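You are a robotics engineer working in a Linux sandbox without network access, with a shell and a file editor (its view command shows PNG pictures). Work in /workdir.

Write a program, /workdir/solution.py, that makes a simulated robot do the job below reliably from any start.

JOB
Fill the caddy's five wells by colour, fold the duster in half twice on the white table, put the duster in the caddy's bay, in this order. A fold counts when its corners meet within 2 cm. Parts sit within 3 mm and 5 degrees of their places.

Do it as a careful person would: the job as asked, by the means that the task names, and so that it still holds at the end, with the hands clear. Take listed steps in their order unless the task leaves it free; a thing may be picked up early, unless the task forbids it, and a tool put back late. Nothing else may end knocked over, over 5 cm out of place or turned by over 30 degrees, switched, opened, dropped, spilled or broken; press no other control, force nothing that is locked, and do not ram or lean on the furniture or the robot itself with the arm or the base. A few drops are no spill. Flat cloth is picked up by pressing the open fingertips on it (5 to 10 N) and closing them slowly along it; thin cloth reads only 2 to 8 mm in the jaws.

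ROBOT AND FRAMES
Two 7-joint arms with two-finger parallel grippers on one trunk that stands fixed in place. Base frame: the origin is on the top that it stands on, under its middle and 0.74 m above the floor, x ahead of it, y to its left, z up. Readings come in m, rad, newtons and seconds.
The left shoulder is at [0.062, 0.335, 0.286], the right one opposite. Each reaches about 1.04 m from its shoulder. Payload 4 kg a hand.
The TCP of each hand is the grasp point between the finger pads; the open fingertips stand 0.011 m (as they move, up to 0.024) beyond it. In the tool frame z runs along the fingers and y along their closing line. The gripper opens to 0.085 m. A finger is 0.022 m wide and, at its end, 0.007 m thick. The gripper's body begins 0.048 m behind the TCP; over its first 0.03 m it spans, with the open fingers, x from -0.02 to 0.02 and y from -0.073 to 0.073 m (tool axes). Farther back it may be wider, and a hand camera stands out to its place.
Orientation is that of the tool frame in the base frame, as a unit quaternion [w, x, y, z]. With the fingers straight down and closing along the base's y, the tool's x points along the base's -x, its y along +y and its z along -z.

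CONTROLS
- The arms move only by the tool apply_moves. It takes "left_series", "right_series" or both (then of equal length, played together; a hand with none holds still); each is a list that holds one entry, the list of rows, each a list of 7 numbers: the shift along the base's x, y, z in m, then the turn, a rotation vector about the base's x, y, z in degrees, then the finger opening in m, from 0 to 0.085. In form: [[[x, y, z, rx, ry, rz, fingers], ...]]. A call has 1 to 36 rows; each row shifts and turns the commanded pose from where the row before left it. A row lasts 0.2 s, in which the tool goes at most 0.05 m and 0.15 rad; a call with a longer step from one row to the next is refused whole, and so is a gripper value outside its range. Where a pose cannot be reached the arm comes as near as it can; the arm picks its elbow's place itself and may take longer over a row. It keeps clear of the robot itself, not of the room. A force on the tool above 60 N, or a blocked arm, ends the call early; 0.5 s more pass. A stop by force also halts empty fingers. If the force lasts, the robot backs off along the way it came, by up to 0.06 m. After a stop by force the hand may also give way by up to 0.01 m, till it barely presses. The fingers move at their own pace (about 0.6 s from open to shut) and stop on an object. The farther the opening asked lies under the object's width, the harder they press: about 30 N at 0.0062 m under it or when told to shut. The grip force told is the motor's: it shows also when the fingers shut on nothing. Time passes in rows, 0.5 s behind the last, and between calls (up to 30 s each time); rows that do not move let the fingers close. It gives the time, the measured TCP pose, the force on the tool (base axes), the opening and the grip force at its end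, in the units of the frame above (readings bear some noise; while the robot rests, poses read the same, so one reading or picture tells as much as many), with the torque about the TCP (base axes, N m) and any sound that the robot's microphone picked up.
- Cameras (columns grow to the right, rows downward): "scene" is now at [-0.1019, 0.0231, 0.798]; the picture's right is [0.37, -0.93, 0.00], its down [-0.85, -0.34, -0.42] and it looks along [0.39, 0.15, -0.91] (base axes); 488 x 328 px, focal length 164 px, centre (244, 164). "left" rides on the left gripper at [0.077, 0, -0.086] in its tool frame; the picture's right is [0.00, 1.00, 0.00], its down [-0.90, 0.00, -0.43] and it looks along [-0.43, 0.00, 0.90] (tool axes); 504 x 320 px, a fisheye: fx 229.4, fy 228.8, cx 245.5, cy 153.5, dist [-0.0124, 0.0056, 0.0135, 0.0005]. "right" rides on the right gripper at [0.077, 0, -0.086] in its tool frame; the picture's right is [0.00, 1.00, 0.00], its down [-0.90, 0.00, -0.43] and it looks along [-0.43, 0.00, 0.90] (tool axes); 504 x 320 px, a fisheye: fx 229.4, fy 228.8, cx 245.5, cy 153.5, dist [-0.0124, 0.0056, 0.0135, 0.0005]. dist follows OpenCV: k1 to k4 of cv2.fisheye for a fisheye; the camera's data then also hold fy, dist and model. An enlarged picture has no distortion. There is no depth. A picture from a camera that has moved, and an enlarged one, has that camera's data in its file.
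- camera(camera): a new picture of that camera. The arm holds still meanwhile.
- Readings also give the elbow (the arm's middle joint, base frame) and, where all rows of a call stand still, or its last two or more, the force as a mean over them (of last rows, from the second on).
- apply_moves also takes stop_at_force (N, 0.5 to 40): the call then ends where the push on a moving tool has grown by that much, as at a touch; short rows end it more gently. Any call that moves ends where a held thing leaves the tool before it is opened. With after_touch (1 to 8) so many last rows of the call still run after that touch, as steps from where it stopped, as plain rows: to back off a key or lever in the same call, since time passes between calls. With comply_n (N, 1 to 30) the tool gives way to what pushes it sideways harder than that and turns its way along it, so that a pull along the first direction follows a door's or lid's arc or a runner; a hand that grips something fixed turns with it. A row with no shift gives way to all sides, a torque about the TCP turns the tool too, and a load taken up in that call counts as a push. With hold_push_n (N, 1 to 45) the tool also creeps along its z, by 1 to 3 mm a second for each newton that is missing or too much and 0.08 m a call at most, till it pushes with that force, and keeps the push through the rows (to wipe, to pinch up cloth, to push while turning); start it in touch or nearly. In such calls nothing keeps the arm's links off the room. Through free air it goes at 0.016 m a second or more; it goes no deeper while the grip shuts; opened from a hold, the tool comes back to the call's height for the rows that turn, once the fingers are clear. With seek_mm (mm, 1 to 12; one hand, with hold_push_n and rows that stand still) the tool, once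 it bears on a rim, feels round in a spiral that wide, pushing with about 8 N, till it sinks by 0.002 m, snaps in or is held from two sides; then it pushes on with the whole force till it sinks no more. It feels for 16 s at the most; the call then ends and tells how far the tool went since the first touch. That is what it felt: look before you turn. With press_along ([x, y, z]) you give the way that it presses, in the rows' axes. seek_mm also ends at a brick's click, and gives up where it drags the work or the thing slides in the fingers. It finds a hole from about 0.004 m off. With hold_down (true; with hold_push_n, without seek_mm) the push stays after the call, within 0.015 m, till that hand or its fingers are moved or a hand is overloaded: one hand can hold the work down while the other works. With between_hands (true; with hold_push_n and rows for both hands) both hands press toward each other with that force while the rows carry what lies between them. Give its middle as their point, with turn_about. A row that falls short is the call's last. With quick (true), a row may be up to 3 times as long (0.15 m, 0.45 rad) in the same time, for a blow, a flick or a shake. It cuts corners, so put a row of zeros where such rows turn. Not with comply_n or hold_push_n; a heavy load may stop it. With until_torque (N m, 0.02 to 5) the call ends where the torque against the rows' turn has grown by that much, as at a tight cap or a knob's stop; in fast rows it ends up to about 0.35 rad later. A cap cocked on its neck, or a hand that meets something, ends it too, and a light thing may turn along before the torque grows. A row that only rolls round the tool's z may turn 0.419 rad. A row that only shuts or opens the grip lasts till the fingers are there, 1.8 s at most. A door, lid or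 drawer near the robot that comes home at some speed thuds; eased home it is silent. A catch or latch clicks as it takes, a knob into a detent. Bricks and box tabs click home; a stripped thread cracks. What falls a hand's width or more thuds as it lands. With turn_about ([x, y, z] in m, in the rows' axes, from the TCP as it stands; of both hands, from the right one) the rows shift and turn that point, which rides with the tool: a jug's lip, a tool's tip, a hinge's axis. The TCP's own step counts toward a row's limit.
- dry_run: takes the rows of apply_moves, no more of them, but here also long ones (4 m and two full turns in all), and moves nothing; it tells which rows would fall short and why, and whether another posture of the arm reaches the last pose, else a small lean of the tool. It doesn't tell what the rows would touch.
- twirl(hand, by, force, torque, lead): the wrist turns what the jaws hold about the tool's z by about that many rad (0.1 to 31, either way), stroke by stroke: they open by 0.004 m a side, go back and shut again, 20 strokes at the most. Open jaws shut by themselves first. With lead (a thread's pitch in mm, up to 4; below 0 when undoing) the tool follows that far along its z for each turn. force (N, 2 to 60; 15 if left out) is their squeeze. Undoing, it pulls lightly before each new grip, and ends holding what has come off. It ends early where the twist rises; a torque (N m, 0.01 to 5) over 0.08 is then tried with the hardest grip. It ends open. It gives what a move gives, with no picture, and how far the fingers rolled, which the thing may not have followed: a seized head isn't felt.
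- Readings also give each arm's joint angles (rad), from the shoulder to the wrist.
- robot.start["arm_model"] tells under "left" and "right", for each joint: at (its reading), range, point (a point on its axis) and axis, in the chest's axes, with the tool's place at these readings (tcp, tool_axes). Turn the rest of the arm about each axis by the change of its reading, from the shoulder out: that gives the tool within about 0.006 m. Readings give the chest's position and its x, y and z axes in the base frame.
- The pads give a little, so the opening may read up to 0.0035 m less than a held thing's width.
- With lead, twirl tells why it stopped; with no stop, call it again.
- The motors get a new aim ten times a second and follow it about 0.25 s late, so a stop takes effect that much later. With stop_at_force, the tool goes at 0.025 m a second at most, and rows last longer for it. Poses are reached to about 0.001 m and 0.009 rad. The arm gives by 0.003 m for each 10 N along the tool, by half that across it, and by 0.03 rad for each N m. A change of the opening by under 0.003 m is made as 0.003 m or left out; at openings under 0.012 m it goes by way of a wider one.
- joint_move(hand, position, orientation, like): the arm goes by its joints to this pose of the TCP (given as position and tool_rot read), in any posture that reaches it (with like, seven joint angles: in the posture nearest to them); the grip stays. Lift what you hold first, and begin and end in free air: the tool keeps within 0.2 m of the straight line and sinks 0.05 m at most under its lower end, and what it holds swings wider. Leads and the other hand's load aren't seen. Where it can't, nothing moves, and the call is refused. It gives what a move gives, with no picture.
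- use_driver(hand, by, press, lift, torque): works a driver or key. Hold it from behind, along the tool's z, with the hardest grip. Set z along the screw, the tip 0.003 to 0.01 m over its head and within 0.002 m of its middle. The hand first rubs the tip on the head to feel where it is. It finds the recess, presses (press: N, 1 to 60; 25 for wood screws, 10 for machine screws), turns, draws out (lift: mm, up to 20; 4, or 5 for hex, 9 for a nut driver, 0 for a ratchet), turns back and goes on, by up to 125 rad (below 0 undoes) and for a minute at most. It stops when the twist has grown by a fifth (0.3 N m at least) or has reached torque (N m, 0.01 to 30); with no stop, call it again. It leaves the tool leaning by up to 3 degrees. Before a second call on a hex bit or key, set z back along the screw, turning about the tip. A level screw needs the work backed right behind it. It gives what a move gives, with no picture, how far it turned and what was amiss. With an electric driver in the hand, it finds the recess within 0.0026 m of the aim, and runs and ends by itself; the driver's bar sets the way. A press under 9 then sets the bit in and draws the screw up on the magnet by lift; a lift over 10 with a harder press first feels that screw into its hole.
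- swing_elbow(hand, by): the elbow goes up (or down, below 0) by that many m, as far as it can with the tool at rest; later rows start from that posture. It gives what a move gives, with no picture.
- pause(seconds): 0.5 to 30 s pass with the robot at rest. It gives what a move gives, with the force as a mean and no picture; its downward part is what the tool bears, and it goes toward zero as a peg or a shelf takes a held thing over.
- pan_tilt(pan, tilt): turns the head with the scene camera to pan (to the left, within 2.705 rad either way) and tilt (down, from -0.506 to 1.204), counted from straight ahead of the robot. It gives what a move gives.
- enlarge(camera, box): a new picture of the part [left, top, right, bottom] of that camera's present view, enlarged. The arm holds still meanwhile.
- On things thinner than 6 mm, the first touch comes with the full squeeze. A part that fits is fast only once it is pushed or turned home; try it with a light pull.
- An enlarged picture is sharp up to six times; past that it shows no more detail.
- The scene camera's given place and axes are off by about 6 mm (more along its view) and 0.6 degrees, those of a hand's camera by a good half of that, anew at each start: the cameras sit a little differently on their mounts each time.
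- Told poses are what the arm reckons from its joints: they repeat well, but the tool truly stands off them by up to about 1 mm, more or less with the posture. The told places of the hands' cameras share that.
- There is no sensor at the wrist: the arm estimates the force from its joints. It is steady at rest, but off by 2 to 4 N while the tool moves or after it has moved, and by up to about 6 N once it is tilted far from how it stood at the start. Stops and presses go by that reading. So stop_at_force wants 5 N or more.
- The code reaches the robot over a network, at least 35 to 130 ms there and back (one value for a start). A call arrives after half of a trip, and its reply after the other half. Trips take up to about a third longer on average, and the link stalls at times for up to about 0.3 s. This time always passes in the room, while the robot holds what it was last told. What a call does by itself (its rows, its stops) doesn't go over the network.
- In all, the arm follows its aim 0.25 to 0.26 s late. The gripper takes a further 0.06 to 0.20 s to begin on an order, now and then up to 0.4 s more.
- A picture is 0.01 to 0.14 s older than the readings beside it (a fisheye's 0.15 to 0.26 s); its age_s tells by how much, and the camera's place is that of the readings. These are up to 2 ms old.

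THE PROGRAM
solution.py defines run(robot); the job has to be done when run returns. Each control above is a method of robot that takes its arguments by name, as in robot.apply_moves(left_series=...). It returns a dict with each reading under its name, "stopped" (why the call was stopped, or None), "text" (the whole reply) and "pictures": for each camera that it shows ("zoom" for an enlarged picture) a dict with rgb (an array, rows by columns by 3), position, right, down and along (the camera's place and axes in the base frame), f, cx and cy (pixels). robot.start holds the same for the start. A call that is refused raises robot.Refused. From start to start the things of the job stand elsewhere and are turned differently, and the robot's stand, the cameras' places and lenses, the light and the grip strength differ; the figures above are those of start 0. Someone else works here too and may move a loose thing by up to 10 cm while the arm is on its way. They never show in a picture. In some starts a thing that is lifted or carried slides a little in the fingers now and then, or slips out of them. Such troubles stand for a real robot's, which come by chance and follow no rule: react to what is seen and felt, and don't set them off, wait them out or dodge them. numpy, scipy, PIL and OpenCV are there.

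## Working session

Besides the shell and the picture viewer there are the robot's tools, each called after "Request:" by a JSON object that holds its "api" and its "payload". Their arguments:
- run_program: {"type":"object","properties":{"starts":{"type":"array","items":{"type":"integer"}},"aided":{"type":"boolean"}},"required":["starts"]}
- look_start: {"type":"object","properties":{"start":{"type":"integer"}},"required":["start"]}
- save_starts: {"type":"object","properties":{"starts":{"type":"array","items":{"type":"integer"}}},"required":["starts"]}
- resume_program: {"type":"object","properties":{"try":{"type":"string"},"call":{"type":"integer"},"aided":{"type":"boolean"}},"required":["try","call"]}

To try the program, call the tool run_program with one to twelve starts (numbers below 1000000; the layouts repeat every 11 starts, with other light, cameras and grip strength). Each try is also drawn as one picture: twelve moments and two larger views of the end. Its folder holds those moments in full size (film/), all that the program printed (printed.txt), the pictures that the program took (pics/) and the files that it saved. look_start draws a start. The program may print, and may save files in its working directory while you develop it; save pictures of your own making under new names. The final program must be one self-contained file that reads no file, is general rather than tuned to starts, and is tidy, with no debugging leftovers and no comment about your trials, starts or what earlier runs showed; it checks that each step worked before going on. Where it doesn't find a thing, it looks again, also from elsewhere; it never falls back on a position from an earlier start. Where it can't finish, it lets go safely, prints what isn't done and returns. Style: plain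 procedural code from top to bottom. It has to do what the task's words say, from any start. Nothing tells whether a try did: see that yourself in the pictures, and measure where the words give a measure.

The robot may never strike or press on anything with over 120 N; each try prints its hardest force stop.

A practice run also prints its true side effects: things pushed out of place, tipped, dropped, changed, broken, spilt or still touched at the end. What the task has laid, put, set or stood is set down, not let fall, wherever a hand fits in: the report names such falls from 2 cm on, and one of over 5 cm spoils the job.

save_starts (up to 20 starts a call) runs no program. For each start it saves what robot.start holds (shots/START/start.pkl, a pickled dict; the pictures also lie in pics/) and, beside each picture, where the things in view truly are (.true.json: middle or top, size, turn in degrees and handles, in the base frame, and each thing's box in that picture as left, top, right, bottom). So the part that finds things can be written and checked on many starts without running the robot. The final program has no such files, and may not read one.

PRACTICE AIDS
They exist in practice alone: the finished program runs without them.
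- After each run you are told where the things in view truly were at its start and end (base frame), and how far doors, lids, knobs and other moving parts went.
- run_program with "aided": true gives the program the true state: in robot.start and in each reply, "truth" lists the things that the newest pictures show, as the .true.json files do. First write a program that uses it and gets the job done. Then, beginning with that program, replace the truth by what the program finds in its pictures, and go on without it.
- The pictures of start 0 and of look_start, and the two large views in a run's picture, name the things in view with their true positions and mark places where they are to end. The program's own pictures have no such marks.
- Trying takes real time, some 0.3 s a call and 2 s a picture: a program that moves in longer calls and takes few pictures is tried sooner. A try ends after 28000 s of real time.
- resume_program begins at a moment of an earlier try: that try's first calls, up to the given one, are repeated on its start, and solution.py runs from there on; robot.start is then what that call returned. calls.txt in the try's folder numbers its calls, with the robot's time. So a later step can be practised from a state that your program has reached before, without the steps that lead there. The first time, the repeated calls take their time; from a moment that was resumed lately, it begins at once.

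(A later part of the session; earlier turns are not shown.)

```bash
cd /workdir && grep -v "^\[.*\] \(held\|well\|above\)" runs/084_start61/log.txt | tail -70 | cut -c1-200; echo; tail -25 runs/084_start65/log.txt | cut -c1-250
```

```text
[201 264s] slipped red [  0.3347   0.1123   0.0734 -35.8344  11.8744   0.1441   0.    ]
[204 268s] survey left red 0.9099 [0.3382 0.0557 0.    ] [0. 0. 1.]
[204 268s] survey left blue 0.0 None None
[204 268s] plan red well left
[208 270s] survey left blue 0.0 None None
[209 270s] close red 0.9539 [0.3373 0.0558 0.    ] [0. 0. 1.]
[213 275s] between 0.9469 [-0.0013 -0.0003]
[215 278s] grip True 0.0236 [0.0001 0.0003 0.0004]
[218 285s] STOP apply_moves stopped in row 27 (left hand): the held thing left the tool; the commanded pose is now the measured one
[218 285s] elbow left [0.1184 0.4796 0.6749] [0.1819, 0.4569, 0.6679]
[220 287s] slipped red [ 0.1732  0.5719  0.106  82.3573 11.9265 -0.5545  0.    ]
[223 291s] survey left red 0.8522 [0.3021 0.5314 0.016 ] [-0.1867 -0.9824  0.    ]
[223 291s] survey left blue 0.0 None None
[233 300s] fallen red ([np.float64(0.2979414882417801), np.float64(0.5022356332211896), np.float64(0.016), np.float64(258.8042262533168), 90], np.float64(0.9823348808288574)) [np.float64(0.29794148824
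[233 300s] plan red lay left
[237 303s] survey left blue 0.0 None None
[238 303s] close red 0.9802 [0.3029 0.5302 0.016 ] [-0.1937 -0.9811  0.    ]
[243 311s] grip True 0.0239 [-0.0001 -0.      0.0001]
[262 334s] fallen red ([np.float64(0.3288610256360945), np.float64(0.2729759140098141), np.float64(0.012), np.float64(72.97025949648254), 90], np.float64(0.9671193647384644)) [np.float64(0.32886102563
[262 334s] plan red stand left
[266 337s] survey left blue 0.0 None None
[267 337s] close red 0.9705 [0.3194 0.2472 0.012 ] [0.3109 0.9504 0.    ]
[272 345s] grip True 0.0236 [-0.0007 -0.0002 -0.0002]
[282 364s] plan red well left
[286 367s] survey left blue 0.0 None None
[287 367s] close red 0.9561 [0.3196 0.0808 0.    ] [0. 0. 1.]
[291 372s] between 0.947 [-0.0001  0.0006]
[293 375s] grip True 0.0236 [-0.0005 -0.0001  0.0006]
[296 379s] STOP apply_moves stopped in row 13 (left hand): the held thing left the tool; the commanded pose is now the measured one
[296 379s] elbow left [0.2144 0.2241 0.6627] [0.284, 0.3152, 0.6422]
[298 382s] slipped red [  0.3223   0.2168   0.0731 -92.611   12.0979  -0.0322   0.    ]
[301 386s] survey left red 0.0 None None
[301 386s] survey left blue 0.0 None None
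[305 392s] refind (np.float32(0.71209216), {'purple': array([0.1367, 0.4435]), 'yellow': array([0.1361, 0.4828]), 'green': array([0.138 , 0.5248]), 'red': array([0.1375, 0.5682]), 'blue': array([0.137
[306 392s] seated 0.3724 0.0956
[307 392s] survey scene red 0.8672 [-0.0081 -0.2342  0.012 ] [ 0.8165 -0.5774  0.    ]
[307 392s] survey scene blue 0.9404 [ 0.2492 -0.2213  0.    ] [0. 0. 1.]
[311 394s] refind (np.float32(0.72189593), {'purple': array([0.1367, 0.4435]), 'yellow': array([0.1361, 0.4828]), 'green': array([0.138 , 0.5248]), 'red': array([0.1375, 0.5682]), 'blue': array([0.137
[312 394s] seated 0.3431 0.1028
[313 394s] survey scene red 0.8657 [-0.0085 -0.2344  0.012 ] [ 0.8196 -0.573   0.    ]
[313 394s] survey scene blue 0.9413 [ 0.2492 -0.2216  0.    ] [0. 0. 1.]
[317 397s] refind (np.float32(0.72014666), {'purple': array([0.1367, 0.4435]), 'yellow': array([0.1361, 0.4828]), 'green': array([0.138 , 0.5248]), 'red': array([0.1375, 0.5682]), 'blue': array([0.137
[318 397s] seated 0.3448 0.1046
[319 397s] survey scene red 0.8691 [-0.0084 -0.2341  0.012 ] [ 0.8135 -0.5816  0.    ]
[319 397s] survey scene blue 0.9412 [ 0.2492 -0.2215  0.    ] [0. 0. 1.]
[323 399s] refind (np.float32(0.7198204), {'purple': array([0.1367, 0.4435]), 'yellow': array([0.1361, 0.4828]), 'green': array([0.138 , 0.5248]), 'red': array([0.1375, 0.5682]), 'blue': array([0.1379
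[324 399s] seated 0.3447 0.1041
[325 399s] survey scene red 0.8667 [-0.0084 -0.2344  0.012 ] [ 0.8212 -0.5707  0.    ]
[325 399s] survey scene blue 0.9408 [ 0.2491 -0.2216  0.    ] [0. 0. 1.]
[329 402s] refind (np.float32(0.7204), {'purple': array([0.1367, 0.4435]), 'yellow': array([0.1361, 0.4828]), 'green': array([0.138 , 0.5248]), 'red': array([0.1375, 0.5682]), 'blue': array([0.1379, 0
[330 402s] seated 0.3446 0.1048
[331 402s] survey scene red 0.8671 [-0.0081 -0.2342  0.012 ] [ 0.8164 -0.5775  0.    ]
[331 402s] survey scene blue 0.9409 [ 0.2492 -0.2214  0.    ] [0. 0. 1.]
[335 404s] refind (np.float32(0.7128833), {'purple': array([0.1367, 0.4435]), 'yellow': array([0.1361, 0.4828]), 'green': array([0.138 , 0.5248]), 'red': array([0.1375, 0.5682]), 'blue': array([0.1379
[336 404s] seated 0.3449 0.1037
[337 404s] survey scene red 0.8682 [-0.0086 -0.2342  0.012 ] [ 0.819  -0.5738  0.    ]
[337 404s] survey scene blue 0.9404 [ 0.2491 -0.2216  0.    ] [0. 0. 1.]
[341 407s] refind (np.float32(0.7165594), {'purple': array([0.1367, 0.4435]), 'yellow': array([0.1361, 0.4828]), 'green': array([0.138 , 0.5248]), 'red': array([0.1375, 0.5682]), 'blue': array([0.1379
[342 407s] seated 0.3452 0.1033
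[343 407s] survey scene red 0.8681 [-0.0086 -0.2342  0.012 ] [ 0.8189 -0.574   0.    ]
[343 407s] survey scene blue 0.9411 [ 0.2492 -0.2215  0.    ] [0. 0. 1.]
[347 409s] refind (np.float32(0.718789), {'purple': array([0.1367, 0.4435]), 'yellow': array([0.1361, 0.4828]), 'green': array([0.138 , 0.5248]), 'red': array([0.1375, 0.5682]), 'blue': array([0.1379,
[348 409s] seated 0.3453 0.1045
[349 409s] survey scene red 0.8672 [-0.0081 -0.2342  0.012 ] [ 0.8165 -0.5774  0.    ]
[349 409s] survey scene blue 0.9408 [ 0.2492 -0.2213  0.    ] [0. 0. 1.]
[353 412s] refind (np.float32(0.7158877), {'purple': array([0.1367, 0.4435]), 'yellow': array([0.1361, 0.4828]), 'green': array([0.138 , 0.5248]), 'red': array([0.1375, 0.5682]), 'blue': array([0.1379
[354 412s] seated 0.344 0.1046
[355 412s] survey scene red 0.8645 [-0.0083 -0.2343  0.012 ] [ 0.8189 -0.5739  0.    ]
[355 412s] survey scene blue 0.9415 [ 0.2492 -0.2215  0.    ] [0. 0. 1.]
[360 420s] END wall 456.105 cpu 13.7621

[274 420s] no plan 2 10
[274 420s] no plan 9 45
[274 420s] plan 0.0746 -68.9862 [1. 0.] [0.493 0.   ] {'left': array([-66.0138,   0.    ,   0.    ]), 'right': array([ 68.9862, -20.    ,   0.    ])}
[274 420s] sites [([0.502, 0.332], 206, 45, True, -2), ([0.307, 0.407], -29, 0, False, 8)] 0.1683 0 (0,) 
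[284 437s] TRUE 5 seen [[304, 429, 1], [537, 346, 1], [410, 145, 1], [235, 195, 5]] 0.79 dist [182, 238, 244, 247, 303, 338]
[284 437s] round 0 0.7796 []
[284 437s] no plan 10 50
[284 437s] plan 0.0751 -71.1341 [1. 0.] [0.493 0.   ] {'left': array([-63.8659,   0.    ,   0.    ]), 'right': array([ 71.1341, -20.    ,   0.    ])}
[284 437s] sites [([0.502, 0.332], 206, 45, True, 0), ([0.301, 0.401], -53, 20, False, 14)] 0.1708 20 (0,) 
[287 446s] unmoved 0 13940
[293 456s] pinched [('left', 0.0257, 0.0023), ('right', 0.0267, 0.0037)] 10
[295 464s] laid False [0.0023, 0.0032] [array([0., 0., 0., 0., 0., 0., 0.]), array([ 0.002, -0.003, -0.011, -0.358,  0.53 , -0.82 ,  0.   ])]
[297 466s] laid True [0.0023, 0.0032] 
[299 474s] laid True [0.0023, 0.0032] 
[310 492s] elbow left [0.3261 0.1181 0.5336] [0.3749, 0.1721, 0.5159]
[311 493s] hard to park left [   0.5242   -0.1047    0.1544 -135.0733   -9.6413   -1.0087    0.07  ]
[313 498s] NOTE ['left hand out of reach, approached as far as the arm can: row 6 (row 6: the arm would meet the other arm; short by 0.036 m and 0.017 rad)']
[313 498s] hard to park right [  0.4453   0.0853   0.1759   0.     -30.       0.       0.03  ]
[314 499s] NOTE ['right hand out of reach, approached as far as the arm can: row 1 (row 1: the arm would meet the other arm; short by 0.034 m and 0.0 rad)']
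[315 500s] NOTE ['right hand out of reach, approached as far as the arm can: row 1 (row 1: the arm would meet the other arm; short by 0.039 m and 0.07 rad)']
[315 500s] REFUSED joint_move it found no way there; nothing moved
[318 503s] NOTE ['left hand out of reach, approached as far as the arm can: row 1 (row 1: the arm would meet the other arm; short by 0.037 m and 0.017 rad)']
[319 503s] NOTE ['right hand out of reach, approached as far as the arm can: row 1 (row 1: the arm would meet the other arm; short by 0.037 m and 0.0 rad)']
[320 504s] NOTE ['right hand out of reach, approached as far as the arm can: row 1 (row 1: the arm would meet the other arm; short by 0.039 m and 0.07 rad)']
[320 504s] END wall 749.7431 cpu 16.6617
```

```bash
cd /workdir && for s in 55 58 59 60 62 63 64; do echo "=== $s"; awk '/\] fold 1/{p=1} p&&/(TRUE|\] fold|neat|gap|iron|refit|bite|taken|slide)/{print} /\] sites/{p=0}' runs/084_start$s/log.txt | grep -v "TRUE [0-9]* \(under\|taken\|offered\|passed\)" | cut -c1-190; done
```

```text
=== 55
[457 707s] fold 1
[481 758s] TRUE 10 seen [[383, 158, 8], [394, 146, 1], [382, -166, 1], [364, -147, 21]] 0.5 dist [18, 33, 295, 306, 312, 324]
[481 758s] neat 1 [0.3211 0.1388 0.3256 0.1333] 0.4895
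[481 758s] slide right [ 0.3207 -0.    ] [ 0.3616 -0.3612] 2.0821
[497 785s] TRUE 11 seen [[421, -197, 8], [433, -209, 1], [429, -515, -11], [412, -503, 20]] 0.49 dist [18, 37, 295, 306, 306, 319]
[497 785s] refit [ 0.3543 -0.3585 -3.5205] [0.0021 0.0069 0.0173] [[0.298, -0.194], [0.275, -0.515], [0.413, -0.525], [0.431, -0.2]]
[502 788s] TRUE 12 seen [[421, -197, 8], [433, -209, 1], [429, -515, -11], [412, -503, 20]] 0.49 dist [18, 37, 295, 306, 306, 319]
[834 1447s] fold 1
[857 1488s] TRUE 26 seen [[398, -159, 1], [396, -152, 3], [377, 158, 18], [395, 155, 1]] 0.49 dist [8, 25, 307, 311, 314, 318]
[857 1488s] neat 1 [0.3155 0.1538 0.3147 0.1522] 0.513
[857 1488s] slide right [0.3208 0.0024] [ 0.3603 -0.3653] -0.806
[872 1514s] TRUE 27 seen [[433, -520, -13], [431, -518, -3], [416, -210, 18], [434, -213, 1]] 0.49 dist [10, 25, 305, 307, 309, 312]
[872 1514s] refit [ 0.3562 -0.3689 -0.1588] [0.0005 0.0011 0.0027] [[0.281, -0.21], [0.279, -0.525], [0.433, -0.528], [0.433, -0.213]]
[879 1525s] taken 0.0029
[880 1525s] fold 2
[882 1530s] TRUE 30 seen [[412, -410, 154], [423, -349, 146], [420, -222, 19], [436, -220, 1]] 0.3 dist [24, 62, 180, 195, 232, 245]
[882 1530s] refit [ 0.3591 -0.3764  0.4452] [0.0008 0.0021 0.0047] [[0.282, -0.218], [0.283, -0.533], [0.437, -0.534], [0.434, -0.22]]
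[892 1545s] TRUE 31 seen [[436, -223, 10], [420, -241, 10], [421, -217, 10], [436, -220, 1]] 0.26 dist [9, 16, 18, 24, 24, 28]
[892 1545s] neat 2 [0.1698 0.1581 0.1612 0.1546] 0.2716
[896 1551s] TRUE 32 side [[436, -223, 10], [420, -241, 10], [421, -217, 10], [436, -220, 1]] 0.26 dist [9, 16, 18, 24, 24, 28]
[896 1551s] gap 0.0117 right 180 [ 0.4412 -0.216 ] [-0.707  -0.7073]
[900 1554s] TRUE 33 side [[436, -223, 10], [420, -241, 10], [421, -217, 10], [436, -220, 1]] 0.26 dist [9, 16, 18, 24, 24, 28]
[904 1558s] TRUE 34 side [[436, -223, 10], [420, -241, 10], [421, -217, 10], [436, -220, 1]] 0.26 dist [9, 16, 18, 24, 24, 28]
[912 1569s] TRUE 35 seen [[436, -223, 10], [420, -241, 10], [421, -217, 10], [436, -220, 1]] 0.26 dist [9, 16, 18, 24, 24, 28]
[912 1569s] refit [ 0.3621 -0.295  -0.1267] [0.0006 0.0014 0.0061] [[0.278, -0.372], [0.448, -0.374], [0.442, -0.216], [0.28, -0.218]]
[912 1569s] slide right [ 0.3621 -0.295 ] [ 0.3709 -0.2293] -21.5458
[928 1593s] TRUE 36 seen [[466, -187, 11], [446, -198, 9], [455, -176, 8], [454, -191, -18]] 0.26 dist [16, 23, 24, 29, 30, 32]
[928 1593s] refit [ 0.3706 -0.2272  0.4233] [0.0007 0.0013 0.0028] [[0.265, -0.27], [0.423, -0.331], [0.473, -0.181], [0.321, -0.126]]
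[935 1607s] taken 0.0064
[936 1607s] fold 3 55 -15
[937 1607s] TRUE 39 seen [[472, -185, 17], [450, -197, 6], [458, -175, 11], [452, -192, 2]] 0.26 dist [7, 18, 20, 24, 26, 27]
[937 1607s] refit [ 0.3758 -0.226  -0.1091] [0.0003 0.0008 0.0029] [[0.27, -0.269], [0.428, -0.33], [0.478, -0.18], [0.327, -0.125]]
[937 1607s] bite 0.028
[944 1627s] TRUE 40 laid [[343, 586, 43], [328, 571, 23], [326, 592, 36], [329, 577, 25]] 0.25 dist [6, 19, 19, 25, 25, 29]
[950 1634s] TRUE 41 seen [[347, 593, 19], [329, 575, 13], [333, 598, 21], [340, 587, 5]] 0.26 dist [15, 17, 18, 21, 25, 26]
[950 1634s] neat 2 [0.155  0.1631 0.1531 0.1588] 0.2622
[954 1639s] TRUE 42 seen [[347, 593, 19], [329, 575, 13], [333, 598, 21], [340, 587, 5]] 0.26 dist [15, 17, 18, 21, 25, 26]
[954 1639s] gap 0.029 left 180 [0.349  0.5988] [-0.7181 -0.6959]
[958 1642s] TRUE 43 seen [[347, 593, 19], [329, 575, 13], [333, 598, 21], [340, 587, 5]] 0.26 dist [15, 17, 18, 21, 25, 26]
[962 1646s] TRUE 44 seen [[347, 593, 19], [329, 575, 13], [333, 598, 21], [340, 587, 5]] 0.26 dist [15, 17, 18, 21, 25, 26]
[962 1646s] iron [array([0.349 , 0.5988])] 0.04
[972 1662s] TRUE 45 seen [[351, 598, 12], [332, 581, 10], [339, 603, 15], [338, 586, 5]] 0.27 dist [9, 13, 19, 20, 24, 26]
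[972 1662s] gap 0.0262 left 180 [0.349  0.5988] [-0.7181 -0.6959]
[976 1665s] TRUE 46 seen [[351, 598, 12], [332, 581, 10], [339, 603, 15], [338, 586, 5]] 0.27 dist [9, 13, 19, 20, 24, 26]
[980 1670s] TRUE 47 seen [[351, 598, 12], [332, 581, 10], [339, 603, 15], [338, 586, 5]] 0.27 dist [9, 13, 19, 20, 24, 26]
[985 1674s] TRUE 48 seen [[351, 598, 12], [332, 581, 10], [339, 603, 15], [338, 586, 5]] 0.27 dist [9, 13, 19, 20, 24, 26]
=== 58
[620 1104s] fold 1
[643 1147s] TRUE 20 seen [[398, -154, 14], [389, 152, 15], [402, 153, 4], [389, -160, 1]] 0.51 dist [17, 17, 306, 307, 312, 313]
[643 1147s] neat 1 [0.3115 0.1569 0.3177 0.1536] 0.5173
[643 1147s] slide right [ 0.3215 -0.0015] [ 0.3601 -0.3648] 1.0124
[658 1172s] TRUE 21 seen [[438, -514, 12], [423, -205, 15], [436, -203, 4], [429, -509, -14]] 0.5 dist [17, 28, 305, 307, 309, 311]
[658 1172s] refit [ 0.3568 -0.363  -0.8509] [0.0011 0.0029 0.0128] [[0.281, -0.209], [0.277, -0.52], [0.434, -0.52], [0.435, -0.203]]
[665 1183s] taken 0.0024
[666 1183s] fold 2
[668 1188s] TRUE 24 seen [[424, -334, 149], [425, -208, 15], [437, -206, 4], [424, -382, 152]] 0.27 dist [16, 48, 184, 194, 221, 230]
[668 1188s] refit [ 0.3553 -0.3645 -2.0076] [0.001  0.0019 0.0112] [[0.285, -0.208], [0.27, -0.519], [0.427, -0.525], [0.439, -0.207]]
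[678 1204s] TRUE 25 seen [[442, -208, 6], [427, -205, 11], [438, -206, 1], [430, -215, 25]] 0.26 dist [7, 15, 16, 17, 24, 27]
[678 1204s] neat 2 [0.1743 0.1555 0.1493 0.1529] 0.2657
[682 1211s] TRUE 26 side [[442, -208, 6], [427, -205, 11], [438, -206, 1], [430, -215, 25]] 0.26 dist [7, 15, 16, 17, 24, 27]
[682 1211s] gap inf right 180 [ 0.4382 -0.2052] [-0.6851 -0.7285]
[686 1214s] TRUE 27 side [[442, -208, 6], [427, -205, 11], [438, -206, 1], [430, -215, 25]] 0.26 dist [7, 15, 16, 17, 24, 27]
[690 1219s] TRUE 28 side [[442, -208, 6], [427, -205, 11], [438, -206, 1], [430, -215, 25]] 0.26 dist [7, 15, 16, 17, 24, 27]
[698 1229s] TRUE 29 seen [[442, -208, 6], [427, -205, 11], [438, -206, 1], [430, -215, 25]] 0.26 dist [7, 15, 16, 17, 24, 27]
=== 59
[387 632s] fold 1
[410 680s] TRUE 10 seen [[448, -152, 1], [442, 165, 1], [447, 164, 5], [450, -153, 3]] 0.52 dist [3, 6, 316, 317, 317, 318]
[410 680s] neat 1 [0.3131 0.1563 0.3142 0.158 ] 0.5218
[410 680s] slide right [0.37   0.0027] [ 0.3674 -0.3162] -0.3272
[426 706s] TRUE 11 seen [[449, -464, -7], [439, -151, 1], [444, -153, 5], [451, -465, -6]] 0.51 dist [2, 7, 311, 312, 313, 314]
[426 706s] refit [ 0.3683 -0.3134  0.4519] [0.0005 0.0009 0.0034] [[0.286, -0.159], [0.294, -0.472], [0.45, -0.468], [0.443, -0.154]]
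[433 716s] taken 0.0029
[434 716s] fold 2
[436 721s] TRUE 14 seen [[431, -343, 153], [441, -156, 1], [445, -157, 5], [432, -340, 142]] 0.3 dist [6, 11, 229, 232, 238, 241]
[436 721s] refit [ 0.3682 -0.318  -0.5999] [0.0004 0.001  0.0024] [[0.287, -0.163], [0.292, -0.476], [0.449, -0.473], [0.445, -0.159]]
[447 738s] TRUE 15 seen [[442, -163, 11], [441, -156, 1], [445, -157, 2], [445, -158, 10]] 0.27 dist [4, 6, 8, 10, 11, 12]
[447 738s] neat 2 [0.1631 0.1571 0.1608 0.1574] 0.2694
[451 744s] TRUE 16 side [[442, -163, 11], [441, -156, 1], [445, -157, 2], [445, -158, 10]] 0.27 dist [4, 6, 8, 10, 11, 12]
[451 744s] gap 0.0161 right 180 [ 0.4458 -0.1571] [-0.6935 -0.7205]
[455 748s] TRUE 17 side [[442, -163, 11], [441, -156, 1], [445, -157, 2], [445, -158, 10]] 0.27 dist [4, 6, 8, 10, 11, 12]
[459 752s] TRUE 18 side [[442, -163, 11], [441, -156, 1], [445, -157, 2], [445, -158, 10]] 0.27 dist [4, 6, 8, 10, 11, 12]
[459 752s] iron [array([ 0.4458, -0.1571])] 0.034
[469 768s] TRUE 19 side [[444, -153, 10], [439, -148, 1], [443, -149, 2], [443, -149, 9]] 0.26 dist [4, 4, 7, 9, 9, 11]
[469 768s] gap 0.0115 right 180 [ 0.4458 -0.1571] [-0.6935 -0.7205]
[473 771s] TRUE 20 side [[444, -153, 10], [439, -148, 1], [443, -149, 2], [443, -149, 9]] 0.26 dist [4, 4, 7, 9, 9, 11]
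[477 775s] TRUE 21 side [[444, -153, 10], [439, -148, 1], [443, -149, 2], [443, -149, 9]] 0.26 dist [4, 4, 7, 9, 9, 11]
[485 785s] TRUE 22 seen [[444, -153, 10], [439, -148, 1], [443, -149, 2], [443, -149, 9]] 0.26 dist [4, 4, 7, 9, 9, 11]
[485 785s] refit [ 0.3641 -0.2299 -0.1402] [0.0005 0.0022 0.0044] [[0.285, -0.311], [0.448, -0.306], [0.442, -0.149], [0.281, -0.153]]
[485 785s] slide right [ 0.3641 -0.2299] [ 0.42   -0.2208] -21.8133
[500 805s] TRUE 23 seen [[522, -178, 7], [514, -172, -12], [521, -174, -2], [522, -174, 6]] 0.26 dist [4, 8, 10, 12, 20, 21]
[500 805s] refit [ 0.419  -0.2215  0.634 ] [0.0005 0.0011 0.0055] [[0.316, -0.269], [0.471, -0.322], [0.52, -0.173], [0.368, -0.121]]
[507 817s] taken 0.0064
[508 817s] fold 3 45 -15
[509 817s] TRUE 26 seen [[521, -179, 28], [513, -175, 16], [519, -176, 23], [521, -175, 27]] 0.26 dist [4, 5, 6, 9, 14, 15]
[509 817s] refit [ 0.4313 -0.2171 -1.9009] [0.0003 0.0007 0.0033] [[0.327, -0.262], [0.48, -0.32], [0.534, -0.172], [0.384, -0.115]]
[509 817s] bite 0.0346
[516 837s] TRUE 27 laid [[389, 632, 47], [379, 633, 36], [386, 634, 42], [388, 634, 47]] 0.26 dist [2, 5, 6, 9, 14, 15]
[522 845s] TRUE 28 seen [[400, 638, 14], [393, 647, 5], [395, 645, 6], [398, 643, 14]] 0.27 dist [3, 5, 9, 11, 12, 15]
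[522 845s] neat 2 [0.1573 0.1568 0.1571 0.1546] 0.2592
[526 849s] TRUE 29 seen [[400, 638, 14], [393, 647, 5], [395, 645, 6], [398, 643, 14]] 0.27 dist [3, 5, 9, 11, 12, 15]
[526 849s] gap 0.0163 left 180 [0.4004 0.6425] [-0.7356 -0.6775]
[530 852s] TRUE 30 seen [[400, 638, 14], [393, 647, 5], [395, 645, 6], [398, 643, 14]] 0.27 dist [3, 5, 9, 11, 12, 15]
[534 856s] TRUE 31 seen [[400, 638, 14], [393, 647, 5], [395, 645, 6], [398, 643, 14]] 0.27 dist [3, 5, 9, 11, 12, 15]
[534 856s] iron [array([0.4004, 0.6425])] 0.04
[544 871s] TRUE 32 seen [[413, 654, 13], [401, 661, 5], [403, 659, 6], [407, 657, 13]] 0.27 dist [3, 7, 8, 11, 13, 16]
[544 871s] gap 0.0122 left 180 [0.4004 0.6425] [-0.7356 -0.6775]
[548 875s] TRUE 33 seen [[413, 654, 13], [401, 661, 5], [403, 659, 6], [407, 657, 13]] 0.27 dist [3, 7, 8, 11, 13, 16]
[552 879s] TRUE 34 seen [[413, 654, 13], [401, 661, 5], [403, 659, 6], [407, 657, 13]] 0.27 dist [3, 7, 8, 11, 13, 16]
=== 60
[616 1122s] fold 1
[639 1166s] TRUE 20 seen [[402, -155, 2], [395, -156, 1], [395, 156, 1], [395, 156, 3]] 0.52 dist [2, 7, 311, 311, 312, 312]
[639 1166s] neat 1 [0.3157 0.1519 0.3114 0.1585] 0.5178
[639 1166s] slide right [ 0.3213 -0.0017] [ 0.3676 -0.3663] -1.2028
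[654 1191s] TRUE 21 seen [[445, -520, -4], [439, -519, -9], [441, -208, 1], [442, -207, 2]] 0.5 dist [2, 8, 311, 312, 312, 313]
[654 1191s] refit [ 0.3636 -0.3649 -0.3355] [0.0005 0.0013 0.0029] [[0.284, -0.207], [0.288, -0.522], [0.44, -0.521], [0.443, -0.21]]
[661 1202s] taken 0.0029
[662 1202s] fold 2
[664 1206s] TRUE 24 seen [[445, -380, 157], [420, -402, 146], [443, -213, 1], [443, -212, 2]] 0.29 dist [1, 35, 229, 229, 239, 240]
[664 1206s] refit [ 0.3658 -0.3694 -0.138 ] [0.0007 0.0015 0.003 ] [[0.287, -0.211], [0.29, -0.527], [0.442, -0.526], [0.445, -0.214]]
[674 1222s] TRUE 25 seen [[450, -212, 12], [441, -215, 11], [443, -212, 1], [444, -210, 3]] 0.27 dist [3, 10, 10, 11, 11, 13]
[674 1222s] neat 2 [0.1635 0.156  0.1661 0.1588] 0.2734
[678 1228s] TRUE 26 side [[450, -212, 12], [441, -215, 11], [443, -212, 1], [444, -210, 3]] 0.27 dist [3, 10, 10, 11, 11, 13]
[678 1228s] gap 0.0137 right 180 [ 0.4514 -0.212 ] [-0.7336 -0.6796]
[682 1232s] TRUE 27 side [[450, -212, 12], [441, -215, 11], [443, -212, 1], [444, -210, 3]] 0.27 dist [3, 10, 10, 11, 11, 13]
[686 1236s] TRUE 28 side [[450, -212, 12], [441, -215, 11], [443, -212, 1], [444, -210, 3]] 0.27 dist [3, 10, 10, 11, 11, 13]
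[694 1246s] TRUE 29 seen [[450, -212, 12], [441, -215, 11], [443, -212, 1], [444, -210, 3]] 0.27 dist [3, 10, 10, 11, 11, 13]
[694 1246s] refit [ 0.3673 -0.2897 -0.096 ] [0.0003 0.0009 0.003 ] [[0.285, -0.368], [0.449, -0.369], [0.451, -0.213], [0.285, -0.209]]
[694 1246s] slide right [ 0.3673 -0.2897] [ 0.3682 -0.2306] -19.0417
[709 1265s] TRUE 30 seen [[471, -184, 11], [461, -184, 10], [462, -181, -6], [464, -180, -5]] 0.27 dist [2, 10, 16, 16, 18, 19]
[709 1265s] refit [ 0.3671 -0.2316  0.5481] [0.0005 0.0014 0.0029] [[0.264, -0.28], [0.419, -0.332], [0.471, -0.185], [0.314, -0.129]]
[716 1279s] taken 0.0048
[717 1279s] fold 3 55 -15
[718 1279s] TRUE 33 seen [[471, -186, 23], [465, -186, 21], [464, -183, 17], [465, -181, 20]] 0.26 dist [4, 5, 5, 6, 8, 10]
[718 1279s] refit [ 0.3755 -0.2281 -1.8866] [0.0003 0.0007 0.003 ] [[0.271, -0.273], [0.424, -0.33], [0.481, -0.185], [0.326, -0.124]]
[718 1279s] bite 0.0311
[725 1298s] TRUE 34 laid [[336, 586, 44], [331, 585, 42], [328, 589, 38], [329, 591, 41]] 0.24 dist [4, 5, 6, 6, 9, 10]
[731 1305s] TRUE 35 seen [[344, 597, 14], [336, 592, 14], [337, 601, 5], [338, 601, 7]] 0.25 dist [2, 9, 10, 12, 12, 13]
[731 1305s] neat 2 [0.1458 0.1464 0.1572 0.1579] 0.2482
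[735 1310s] TRUE 36 seen [[344, 597, 14], [336, 592, 14], [337, 601, 5], [338, 601, 7]] 0.25 dist [2, 9, 10, 12, 12, 13]
[735 1310s] gap 0.0179 left 180 [0.344  0.6031] [-0.7151 -0.699 ]
[739 1313s] TRUE 37 seen [[344, 597, 14], [336, 592, 14], [337, 601, 5], [338, 601, 7]] 0.25 dist [2, 9, 10, 12, 12, 13]
[743 1318s] TRUE 38 seen [[344, 597, 14], [336, 592, 14], [337, 601, 5], [338, 601, 7]] 0.25 dist [2, 9, 10, 12, 12, 13]
[743 1318s] iron [array([0.344 , 0.6031])] 0.046
[753 1333s] TRUE 39 seen [[366, 619, 12], [360, 613, 13], [358, 622, 5], [359, 623, 7]] 0.25 dist [2, 9, 9, 11, 12, 12]
[753 1333s] gap 0.0153 left 180 [0.344  0.6031] [-0.7151 -0.699 ]
[757 1336s] TRUE 40 seen [[366, 619, 12], [360, 613, 13], [358, 622, 5], [359, 623, 7]] 0.25 dist [2, 9, 9, 11, 12, 12]
[761 1341s] TRUE 41 seen [[366, 619, 12], [360, 613, 13], [358, 622, 5], [359, 623, 7]] 0.25 dist [2, 9, 9, 11, 12, 12]
=== 62
[427 702s] fold 1
[450 749s] TRUE 12 seen [[388, 164, 1], [390, -150, 1], [394, -151, 1], [391, 161, 5]] 0.49 dist [4, 6, 311, 312, 314, 315]
[450 749s] neat 1 [0.3121 0.146  0.3165 0.1538] 0.506
[450 749s] slide right [0.3184 0.0041] [ 0.368  -0.3656] -1.3809
[465 775s] TRUE 13 seen [[439, -204, 1], [433, -516, -4], [437, -517, -3], [443, -207, 5]] 0.49 dist [4, 6, 309, 310, 312, 313]
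[465 775s] refit [ 0.3652 -0.363  -0.6414] [0.0008 0.0014 0.0037] [[0.29, -0.205], [0.291, -0.517], [0.437, -0.523], [0.444, -0.206]]
[472 786s] taken 0.0023
[473 786s] fold 2
[475 790s] TRUE 16 seen [[441, -208, 1], [434, -360, 142], [439, -363, 154], [444, -211, 5]] 0.28 dist [6, 13, 203, 207, 213, 218]
[475 790s] refit [ 0.367  -0.3667  0.1545] [0.0007 0.0016 0.0041] [[0.291, -0.209], [0.293, -0.521], [0.439, -0.526], [0.445, -0.21]]
[485 807s] TRUE 17 seen [[441, -208, 1], [438, -216, 8], [445, -208, 8], [444, -210, 4]] 0.24 dist [5, 5, 8, 9, 11, 11]
[485 807s] neat 2 [0.1715 0.1559 0.1572 0.1545] 0.268
[489 814s] TRUE 18 side [[441, -208, 1], [438, -216, 8], [445, -208, 8], [444, -210, 4]] 0.24 dist [5, 5, 8, 9, 11, 11]
[489 814s] gap 0.0134 right 180 [ 0.4452 -0.208 ] [-0.6958 -0.7183]
[493 817s] TRUE 19 side [[441, -208, 1], [438, -216, 8], [445, -208, 8], [444, -210, 4]] 0.24 dist [5, 5, 8, 9, 11, 11]
[497 822s] TRUE 20 side [[441, -208, 1], [438, -216, 8], [445, -208, 8], [444, -210, 4]] 0.24 dist [5, 5, 8, 9, 11, 11]
[505 832s] TRUE 21 seen [[441, -208, 1], [438, -216, 8], [445, -208, 8], [444, -210, 4]] 0.24 dist [5, 5, 8, 9, 11, 11]
[505 832s] refit [ 0.3702 -0.2861  0.0237] [0.0006 0.0015 0.0022] [[0.288, -0.363], [0.46, -0.364], [0.445, -0.209], [0.288, -0.209]]
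[505 832s] slide right [ 0.3702 -0.2861] [ 0.3734 -0.2275] -22.6612
[520 851s] TRUE 22 seen [[462, -185, -14], [463, -190, 4], [471, -185, 0], [468, -187, -9]] 0.26 dist [8, 10, 10, 14, 17, 19]
[520 851s] refit [ 0.3725 -0.2289  0.9542] [0.0006 0.0015 0.0048] [[0.268, -0.271], [0.427, -0.334], [0.471, -0.184], [0.324, -0.127]]
[527 864s] taken 0.0049
[528 864s] fold 3 55 -15
[529 864s] TRUE 25 seen [[465, -187, 17], [468, -189, 22], [473, -187, 24], [472, -189, 22]] 0.26 dist [3, 4, 6, 6, 9, 11]
[529 864s] refit [ 0.3808 -0.2263 -1.1957] [0.0005 0.0013 0.0021] [[0.275, -0.266], [0.434, -0.332], [0.48, -0.184], [0.335, -0.123]]
[529 864s] bite 0.0305
[536 883s] TRUE 26 laid [[334, 587, 39], [336, 585, 43], [340, 589, 47], [340, 586, 44]] 0.25 dist [4, 4, 5, 7, 8, 10]
[542 890s] TRUE 27 seen [[347, 600, 5], [343, 592, 16], [350, 599, 13], [349, 599, 9]] 0.26 dist [4, 5, 9, 10, 12, 14]
[542 890s] neat 2 [0.1577 0.1558 0.1581 0.1553] 0.261
[546 895s] TRUE 28 seen [[347, 600, 5], [343, 592, 16], [350, 599, 13], [349, 599, 9]] 0.26 dist [4, 5, 9, 10, 12, 14]
[546 895s] gap 0.0147 left 180 [0.3523 0.598 ] [-0.7671 -0.6416]
[550 898s] TRUE 29 seen [[347, 600, 5], [343, 592, 16], [350, 599, 13], [349, 599, 9]] 0.26 dist [4, 5, 9, 10, 12, 14]
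[554 903s] TRUE 30 seen [[347, 600, 5], [343, 592, 16], [350, 599, 13], [349, 599, 9]] 0.26 dist [4, 5, 9, 10, 12, 14]
[554 903s] iron [array([0.3523, 0.598 ])] 0.046
[564 919s] TRUE 31 seen [[359, 610, 5], [344, 618, 10], [370, 607, 18], [362, 609, 7]] 0.25 dist [4, 14, 17, 18, 20, 29]
[564 919s] gap 0.0877 left 180 [0.3523 0.598 ] [-0.7671 -0.6416]
[568 922s] TRUE 32 seen [[359, 610, 5], [344, 618, 10], [370, 607, 18], [362, 609, 7]] 0.25 dist [4, 14, 17, 18, 20, 29]
[572 926s] TRUE 33 seen [[359, 610, 5], [344, 618, 10], [370, 607, 18], [362, 609, 7]] 0.25 dist [4, 14, 17, 18, 20, 29]
[577 931s] TRUE 34 seen [[359, 610, 5], [344, 618, 10], [370, 607, 18], [362, 609, 7]] 0.25 dist [4, 14, 17, 18, 20, 29]
=== 63
[659 1154s] fold 1
[685 1208s] TRUE 20 seen [[357, -29, 10], [354, -26, 6], [370, 289, 5], [362, 280, 2]] 0.5 dist [6, 12, 306, 309, 315, 318]
[685 1208s] neat 1 [0.3157 0.1601 0.3142 0.155 ] 0.5231
[685 1208s] slide left [0.4357 0.1302] [0.4401 0.3177] 1.3529
[700 1230s] TRUE 21 seen [[368, 155, 10], [364, 158, 5], [374, 474, -6], [366, 465, -3]] 0.49 dist [7, 12, 307, 310, 316, 319]
[700 1230s] refit [ 0.4392  0.317  -0.0431] [0.001  0.0018 0.0031] [[0.516, 0.16], [0.52, 0.476], [0.359, 0.473], [0.361, 0.159]]
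[707 1241s] taken 0.0023
[708 1241s] fold 2
[710 1246s] TRUE 24 seen [[367, 157, 10], [363, 160, 5], [374, 326, 156], [367, 307, 150]] 0.29 dist [7, 21, 205, 207, 223, 225]
[710 1246s] refit [0.4382 0.3186 0.7985] [0.0006 0.0011 0.0033] [[0.518, 0.163], [0.516, 0.479], [0.356, 0.474], [0.363, 0.16]]
[721 1263s] TRUE 25 seen [[366, 158, 10], [363, 160, 6], [375, 161, 14], [370, 164, 9]] 0.27 dist [5, 7, 8, 9, 10, 14]
[721 1263s] neat 2 [0.1578 0.1587 0.1602 0.1582] 0.2656
[725 1271s] TRUE 26 side [[366, 158, 10], [363, 160, 6], [375, 161, 14], [370, 164, 9]] 0.27 dist [5, 7, 8, 9, 10, 14]
[725 1271s] gap 0.0221 left 180 [0.3614 0.1584] [0.6931 0.7208]
[729 1275s] TRUE 27 side [[366, 158, 10], [363, 160, 6], [375, 161, 14], [370, 164, 9]] 0.27 dist [5, 7, 8, 9, 10, 14]
[733 1279s] TRUE 28 side [[366, 158, 10], [363, 160, 6], [375, 161, 14], [370, 164, 9]] 0.27 dist [5, 7, 8, 9, 10, 14]
[733 1279s] iron [array([0.3614, 0.1584])] 0.034
[743 1294s] TRUE 29 side [[343, 138, 10], [341, 141, 6], [346, 141, 13], [345, 143, 9]] 0.27 dist [5, 5, 5, 5, 5, 9]
[743 1294s] gap 0.0142 left 180 [0.3614 0.1584] [0.6931 0.7208]
[747 1298s] TRUE 30 side [[343, 138, 10], [341, 141, 6], [346, 141, 13], [345, 143, 9]] 0.27 dist [5, 5, 5, 5, 5, 9]
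[751 1302s] TRUE 31 side [[343, 138, 10], [341, 141, 6], [346, 141, 13], [345, 143, 9]] 0.27 dist [5, 5, 5, 5, 5, 9]
[760 1313s] TRUE 32 seen [[343, 138, 10], [341, 141, 6], [346, 141, 13], [345, 143, 9]] 0.27 dist [5, 5, 5, 5, 5, 9]
[760 1313s] refit [ 0.4149  0.2204 -0.0982] [0.0012 0.0023 0.007 ] [[0.491, 0.3], [0.333, 0.299], [0.338, 0.141], [0.498, 0.142]]
[760 1313s] slide left [0.4149 0.2204] [0.4147 0.3961] -90.4889
[775 1335s] TRUE 33 seen [[333, 465, 8], [336, 468, 0], [338, 462, 14], [339, 463, 8]] 0.26 dist [6, 6, 8, 9, 10, 15]
[775 1335s] refit [0.4085 0.3914 0.7995] [0.0008 0.0015 0.0039] [[0.488, 0.316], [0.487, 0.474], [0.328, 0.468], [0.33, 0.308]]
[775 1335s] slide left [0.4085 0.3914] [0.4047 0.3961] -0.8258
[790 1352s] TRUE 34 seen [[333, 469, 7], [336, 471, -2], [338, 466, 14], [339, 466, 7]] 0.25 dist [7, 7, 9, 10, 11, 17]
[790 1352s] refit [0.4076 0.3932 0.1156] [0.0006 0.0014 0.003 ] [[0.486, 0.317], [0.487, 0.474], [0.329, 0.471], [0.328, 0.311]]
[797 1364s] taken 0.0049
[798 1364s] fold 3 55 0
[799 1364s] TRUE 37 seen [[334, 469, 10], [338, 473, 8], [338, 468, 14], [338, 468, 11]] 0.25 dist [3, 4, 6, 6, 6, 8]
[799 1364s] refit [ 0.4092  0.3977 -0.9666] [0.0006 0.0013 0.0029] [[0.487, 0.32], [0.49, 0.478], [0.331, 0.477], [0.329, 0.317]]
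[799 1364s] bite 0.034
[827 1416s] TRUE 41 laid [[16, -623, 29], [-6, -616, 10], [7, -628, 42], [9, -628, 40]] 0.25 dist [3, 14, 17, 30, 36, 37]
[833 1424s] TRUE 42 seen [[1, -645, 14], [-8, -616, 5], [0, -636, 16], [2, -638, 13]] 0.27 dist [4, 7, 9, 24, 25, 32]
[833 1424s] neat 2 [0.172  0.1536 0.1389 0.1511] 0.2543
[837 1428s] TRUE 43 seen [[1, -645, 14], [-8, -616, 5], [0, -636, 16], [2, -638, 13]] 0.27 dist [4, 7, 9, 24, 25, 32]
[837 1428s] gap 0.0375 right 180 [-0.004  -0.6458] [0.6425 0.7663]
[841 1431s] TRUE 44 seen [[1, -645, 14], [-8, -616, 5], [0, -636, 16], [2, -638, 13]] 0.27 dist [4, 7, 9, 24, 25, 32]
[845 1437s] TRUE 45 seen [[1, -645, 14], [-8, -616, 5], [0, -636, 16], [2, -638, 13]] 0.27 dist [4, 7, 9, 24, 25, 32]
[850 1440s] TRUE 46 seen [[1, -645, 14], [-8, -616, 5], [0, -636, 16], [2, -638, 13]] 0.27 dist [4, 7, 9, 24, 25, 32]
=== 64
[380 633s] fold 1
[403 681s] TRUE 10 seen [[431, 176, 2], [445, 156, 11], [445, -154, 7], [447, -136, 13]] 0.51 dist [19, 26, 292, 310, 313, 330]
[403 681s] neat 1 [0.3193 0.1556 0.3308 0.1585] 0.5233
[408 684s] TRUE 11 seen [[431, 176, 2], [445, 156, 11], [445, -154, 7], [447, -136, 13]] 0.51 dist [19, 26, 292, 310, 313, 330]
[830 1512s] fold 1
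[853 1558s] TRUE 31 seen [[449, -162, 7], [449, 145, 4], [449, 154, 1], [445, -159, 1]] 0.5 dist [8, 9, 304, 307, 313, 316]
[853 1558s] neat 1 [0.315  0.1561 0.3175 0.1576] 0.5255
[853 1558s] slide right [ 0.3769 -0.0037] [ 0.38   -0.2646] -0.7297
[868 1582s] TRUE 32 seen [[450, -417, -8], [454, -115, 4], [454, -106, 1], [443, -408, -14]] 0.51 dist [9, 13, 294, 302, 303, 311]
[868 1582s] refit [ 0.3805 -0.2644 -0.1139] [0.0008 0.0014 0.0045] [[0.302, -0.105], [0.302, -0.421], [0.458, -0.424], [0.46, -0.107]]
[875 1593s] taken 0.0027
[876 1593s] fold 2
[878 1597s] TRUE 35 seen [[452, -266, 159], [455, -119, 4], [455, -111, 1], [439, -284, 148]] 0.31 dist [9, 25, 214, 220, 221, 228]
[878 1597s] refit [ 0.3793 -0.2685 -0.5303] [0.0007 0.0012 0.0048] [[0.302, -0.109], [0.3, -0.424], [0.456, -0.429], [0.46, -0.112]]
[889 1614s] TRUE 36 seen [[449, -107, 10], [457, -114, 2], [455, -110, 1], [444, -120, 19]] 0.27 dist [5, 11, 13, 17, 22, 23]
[889 1614s] neat 2 [0.1751 0.1516 0.159  0.158 ] 0.2695
[894 1617s] TRUE 37 seen [[449, -107, 10], [457, -114, 2], [455, -110, 1], [444, -120, 19]] 0.27 dist [5, 11, 13, 17, 22, 23]
```

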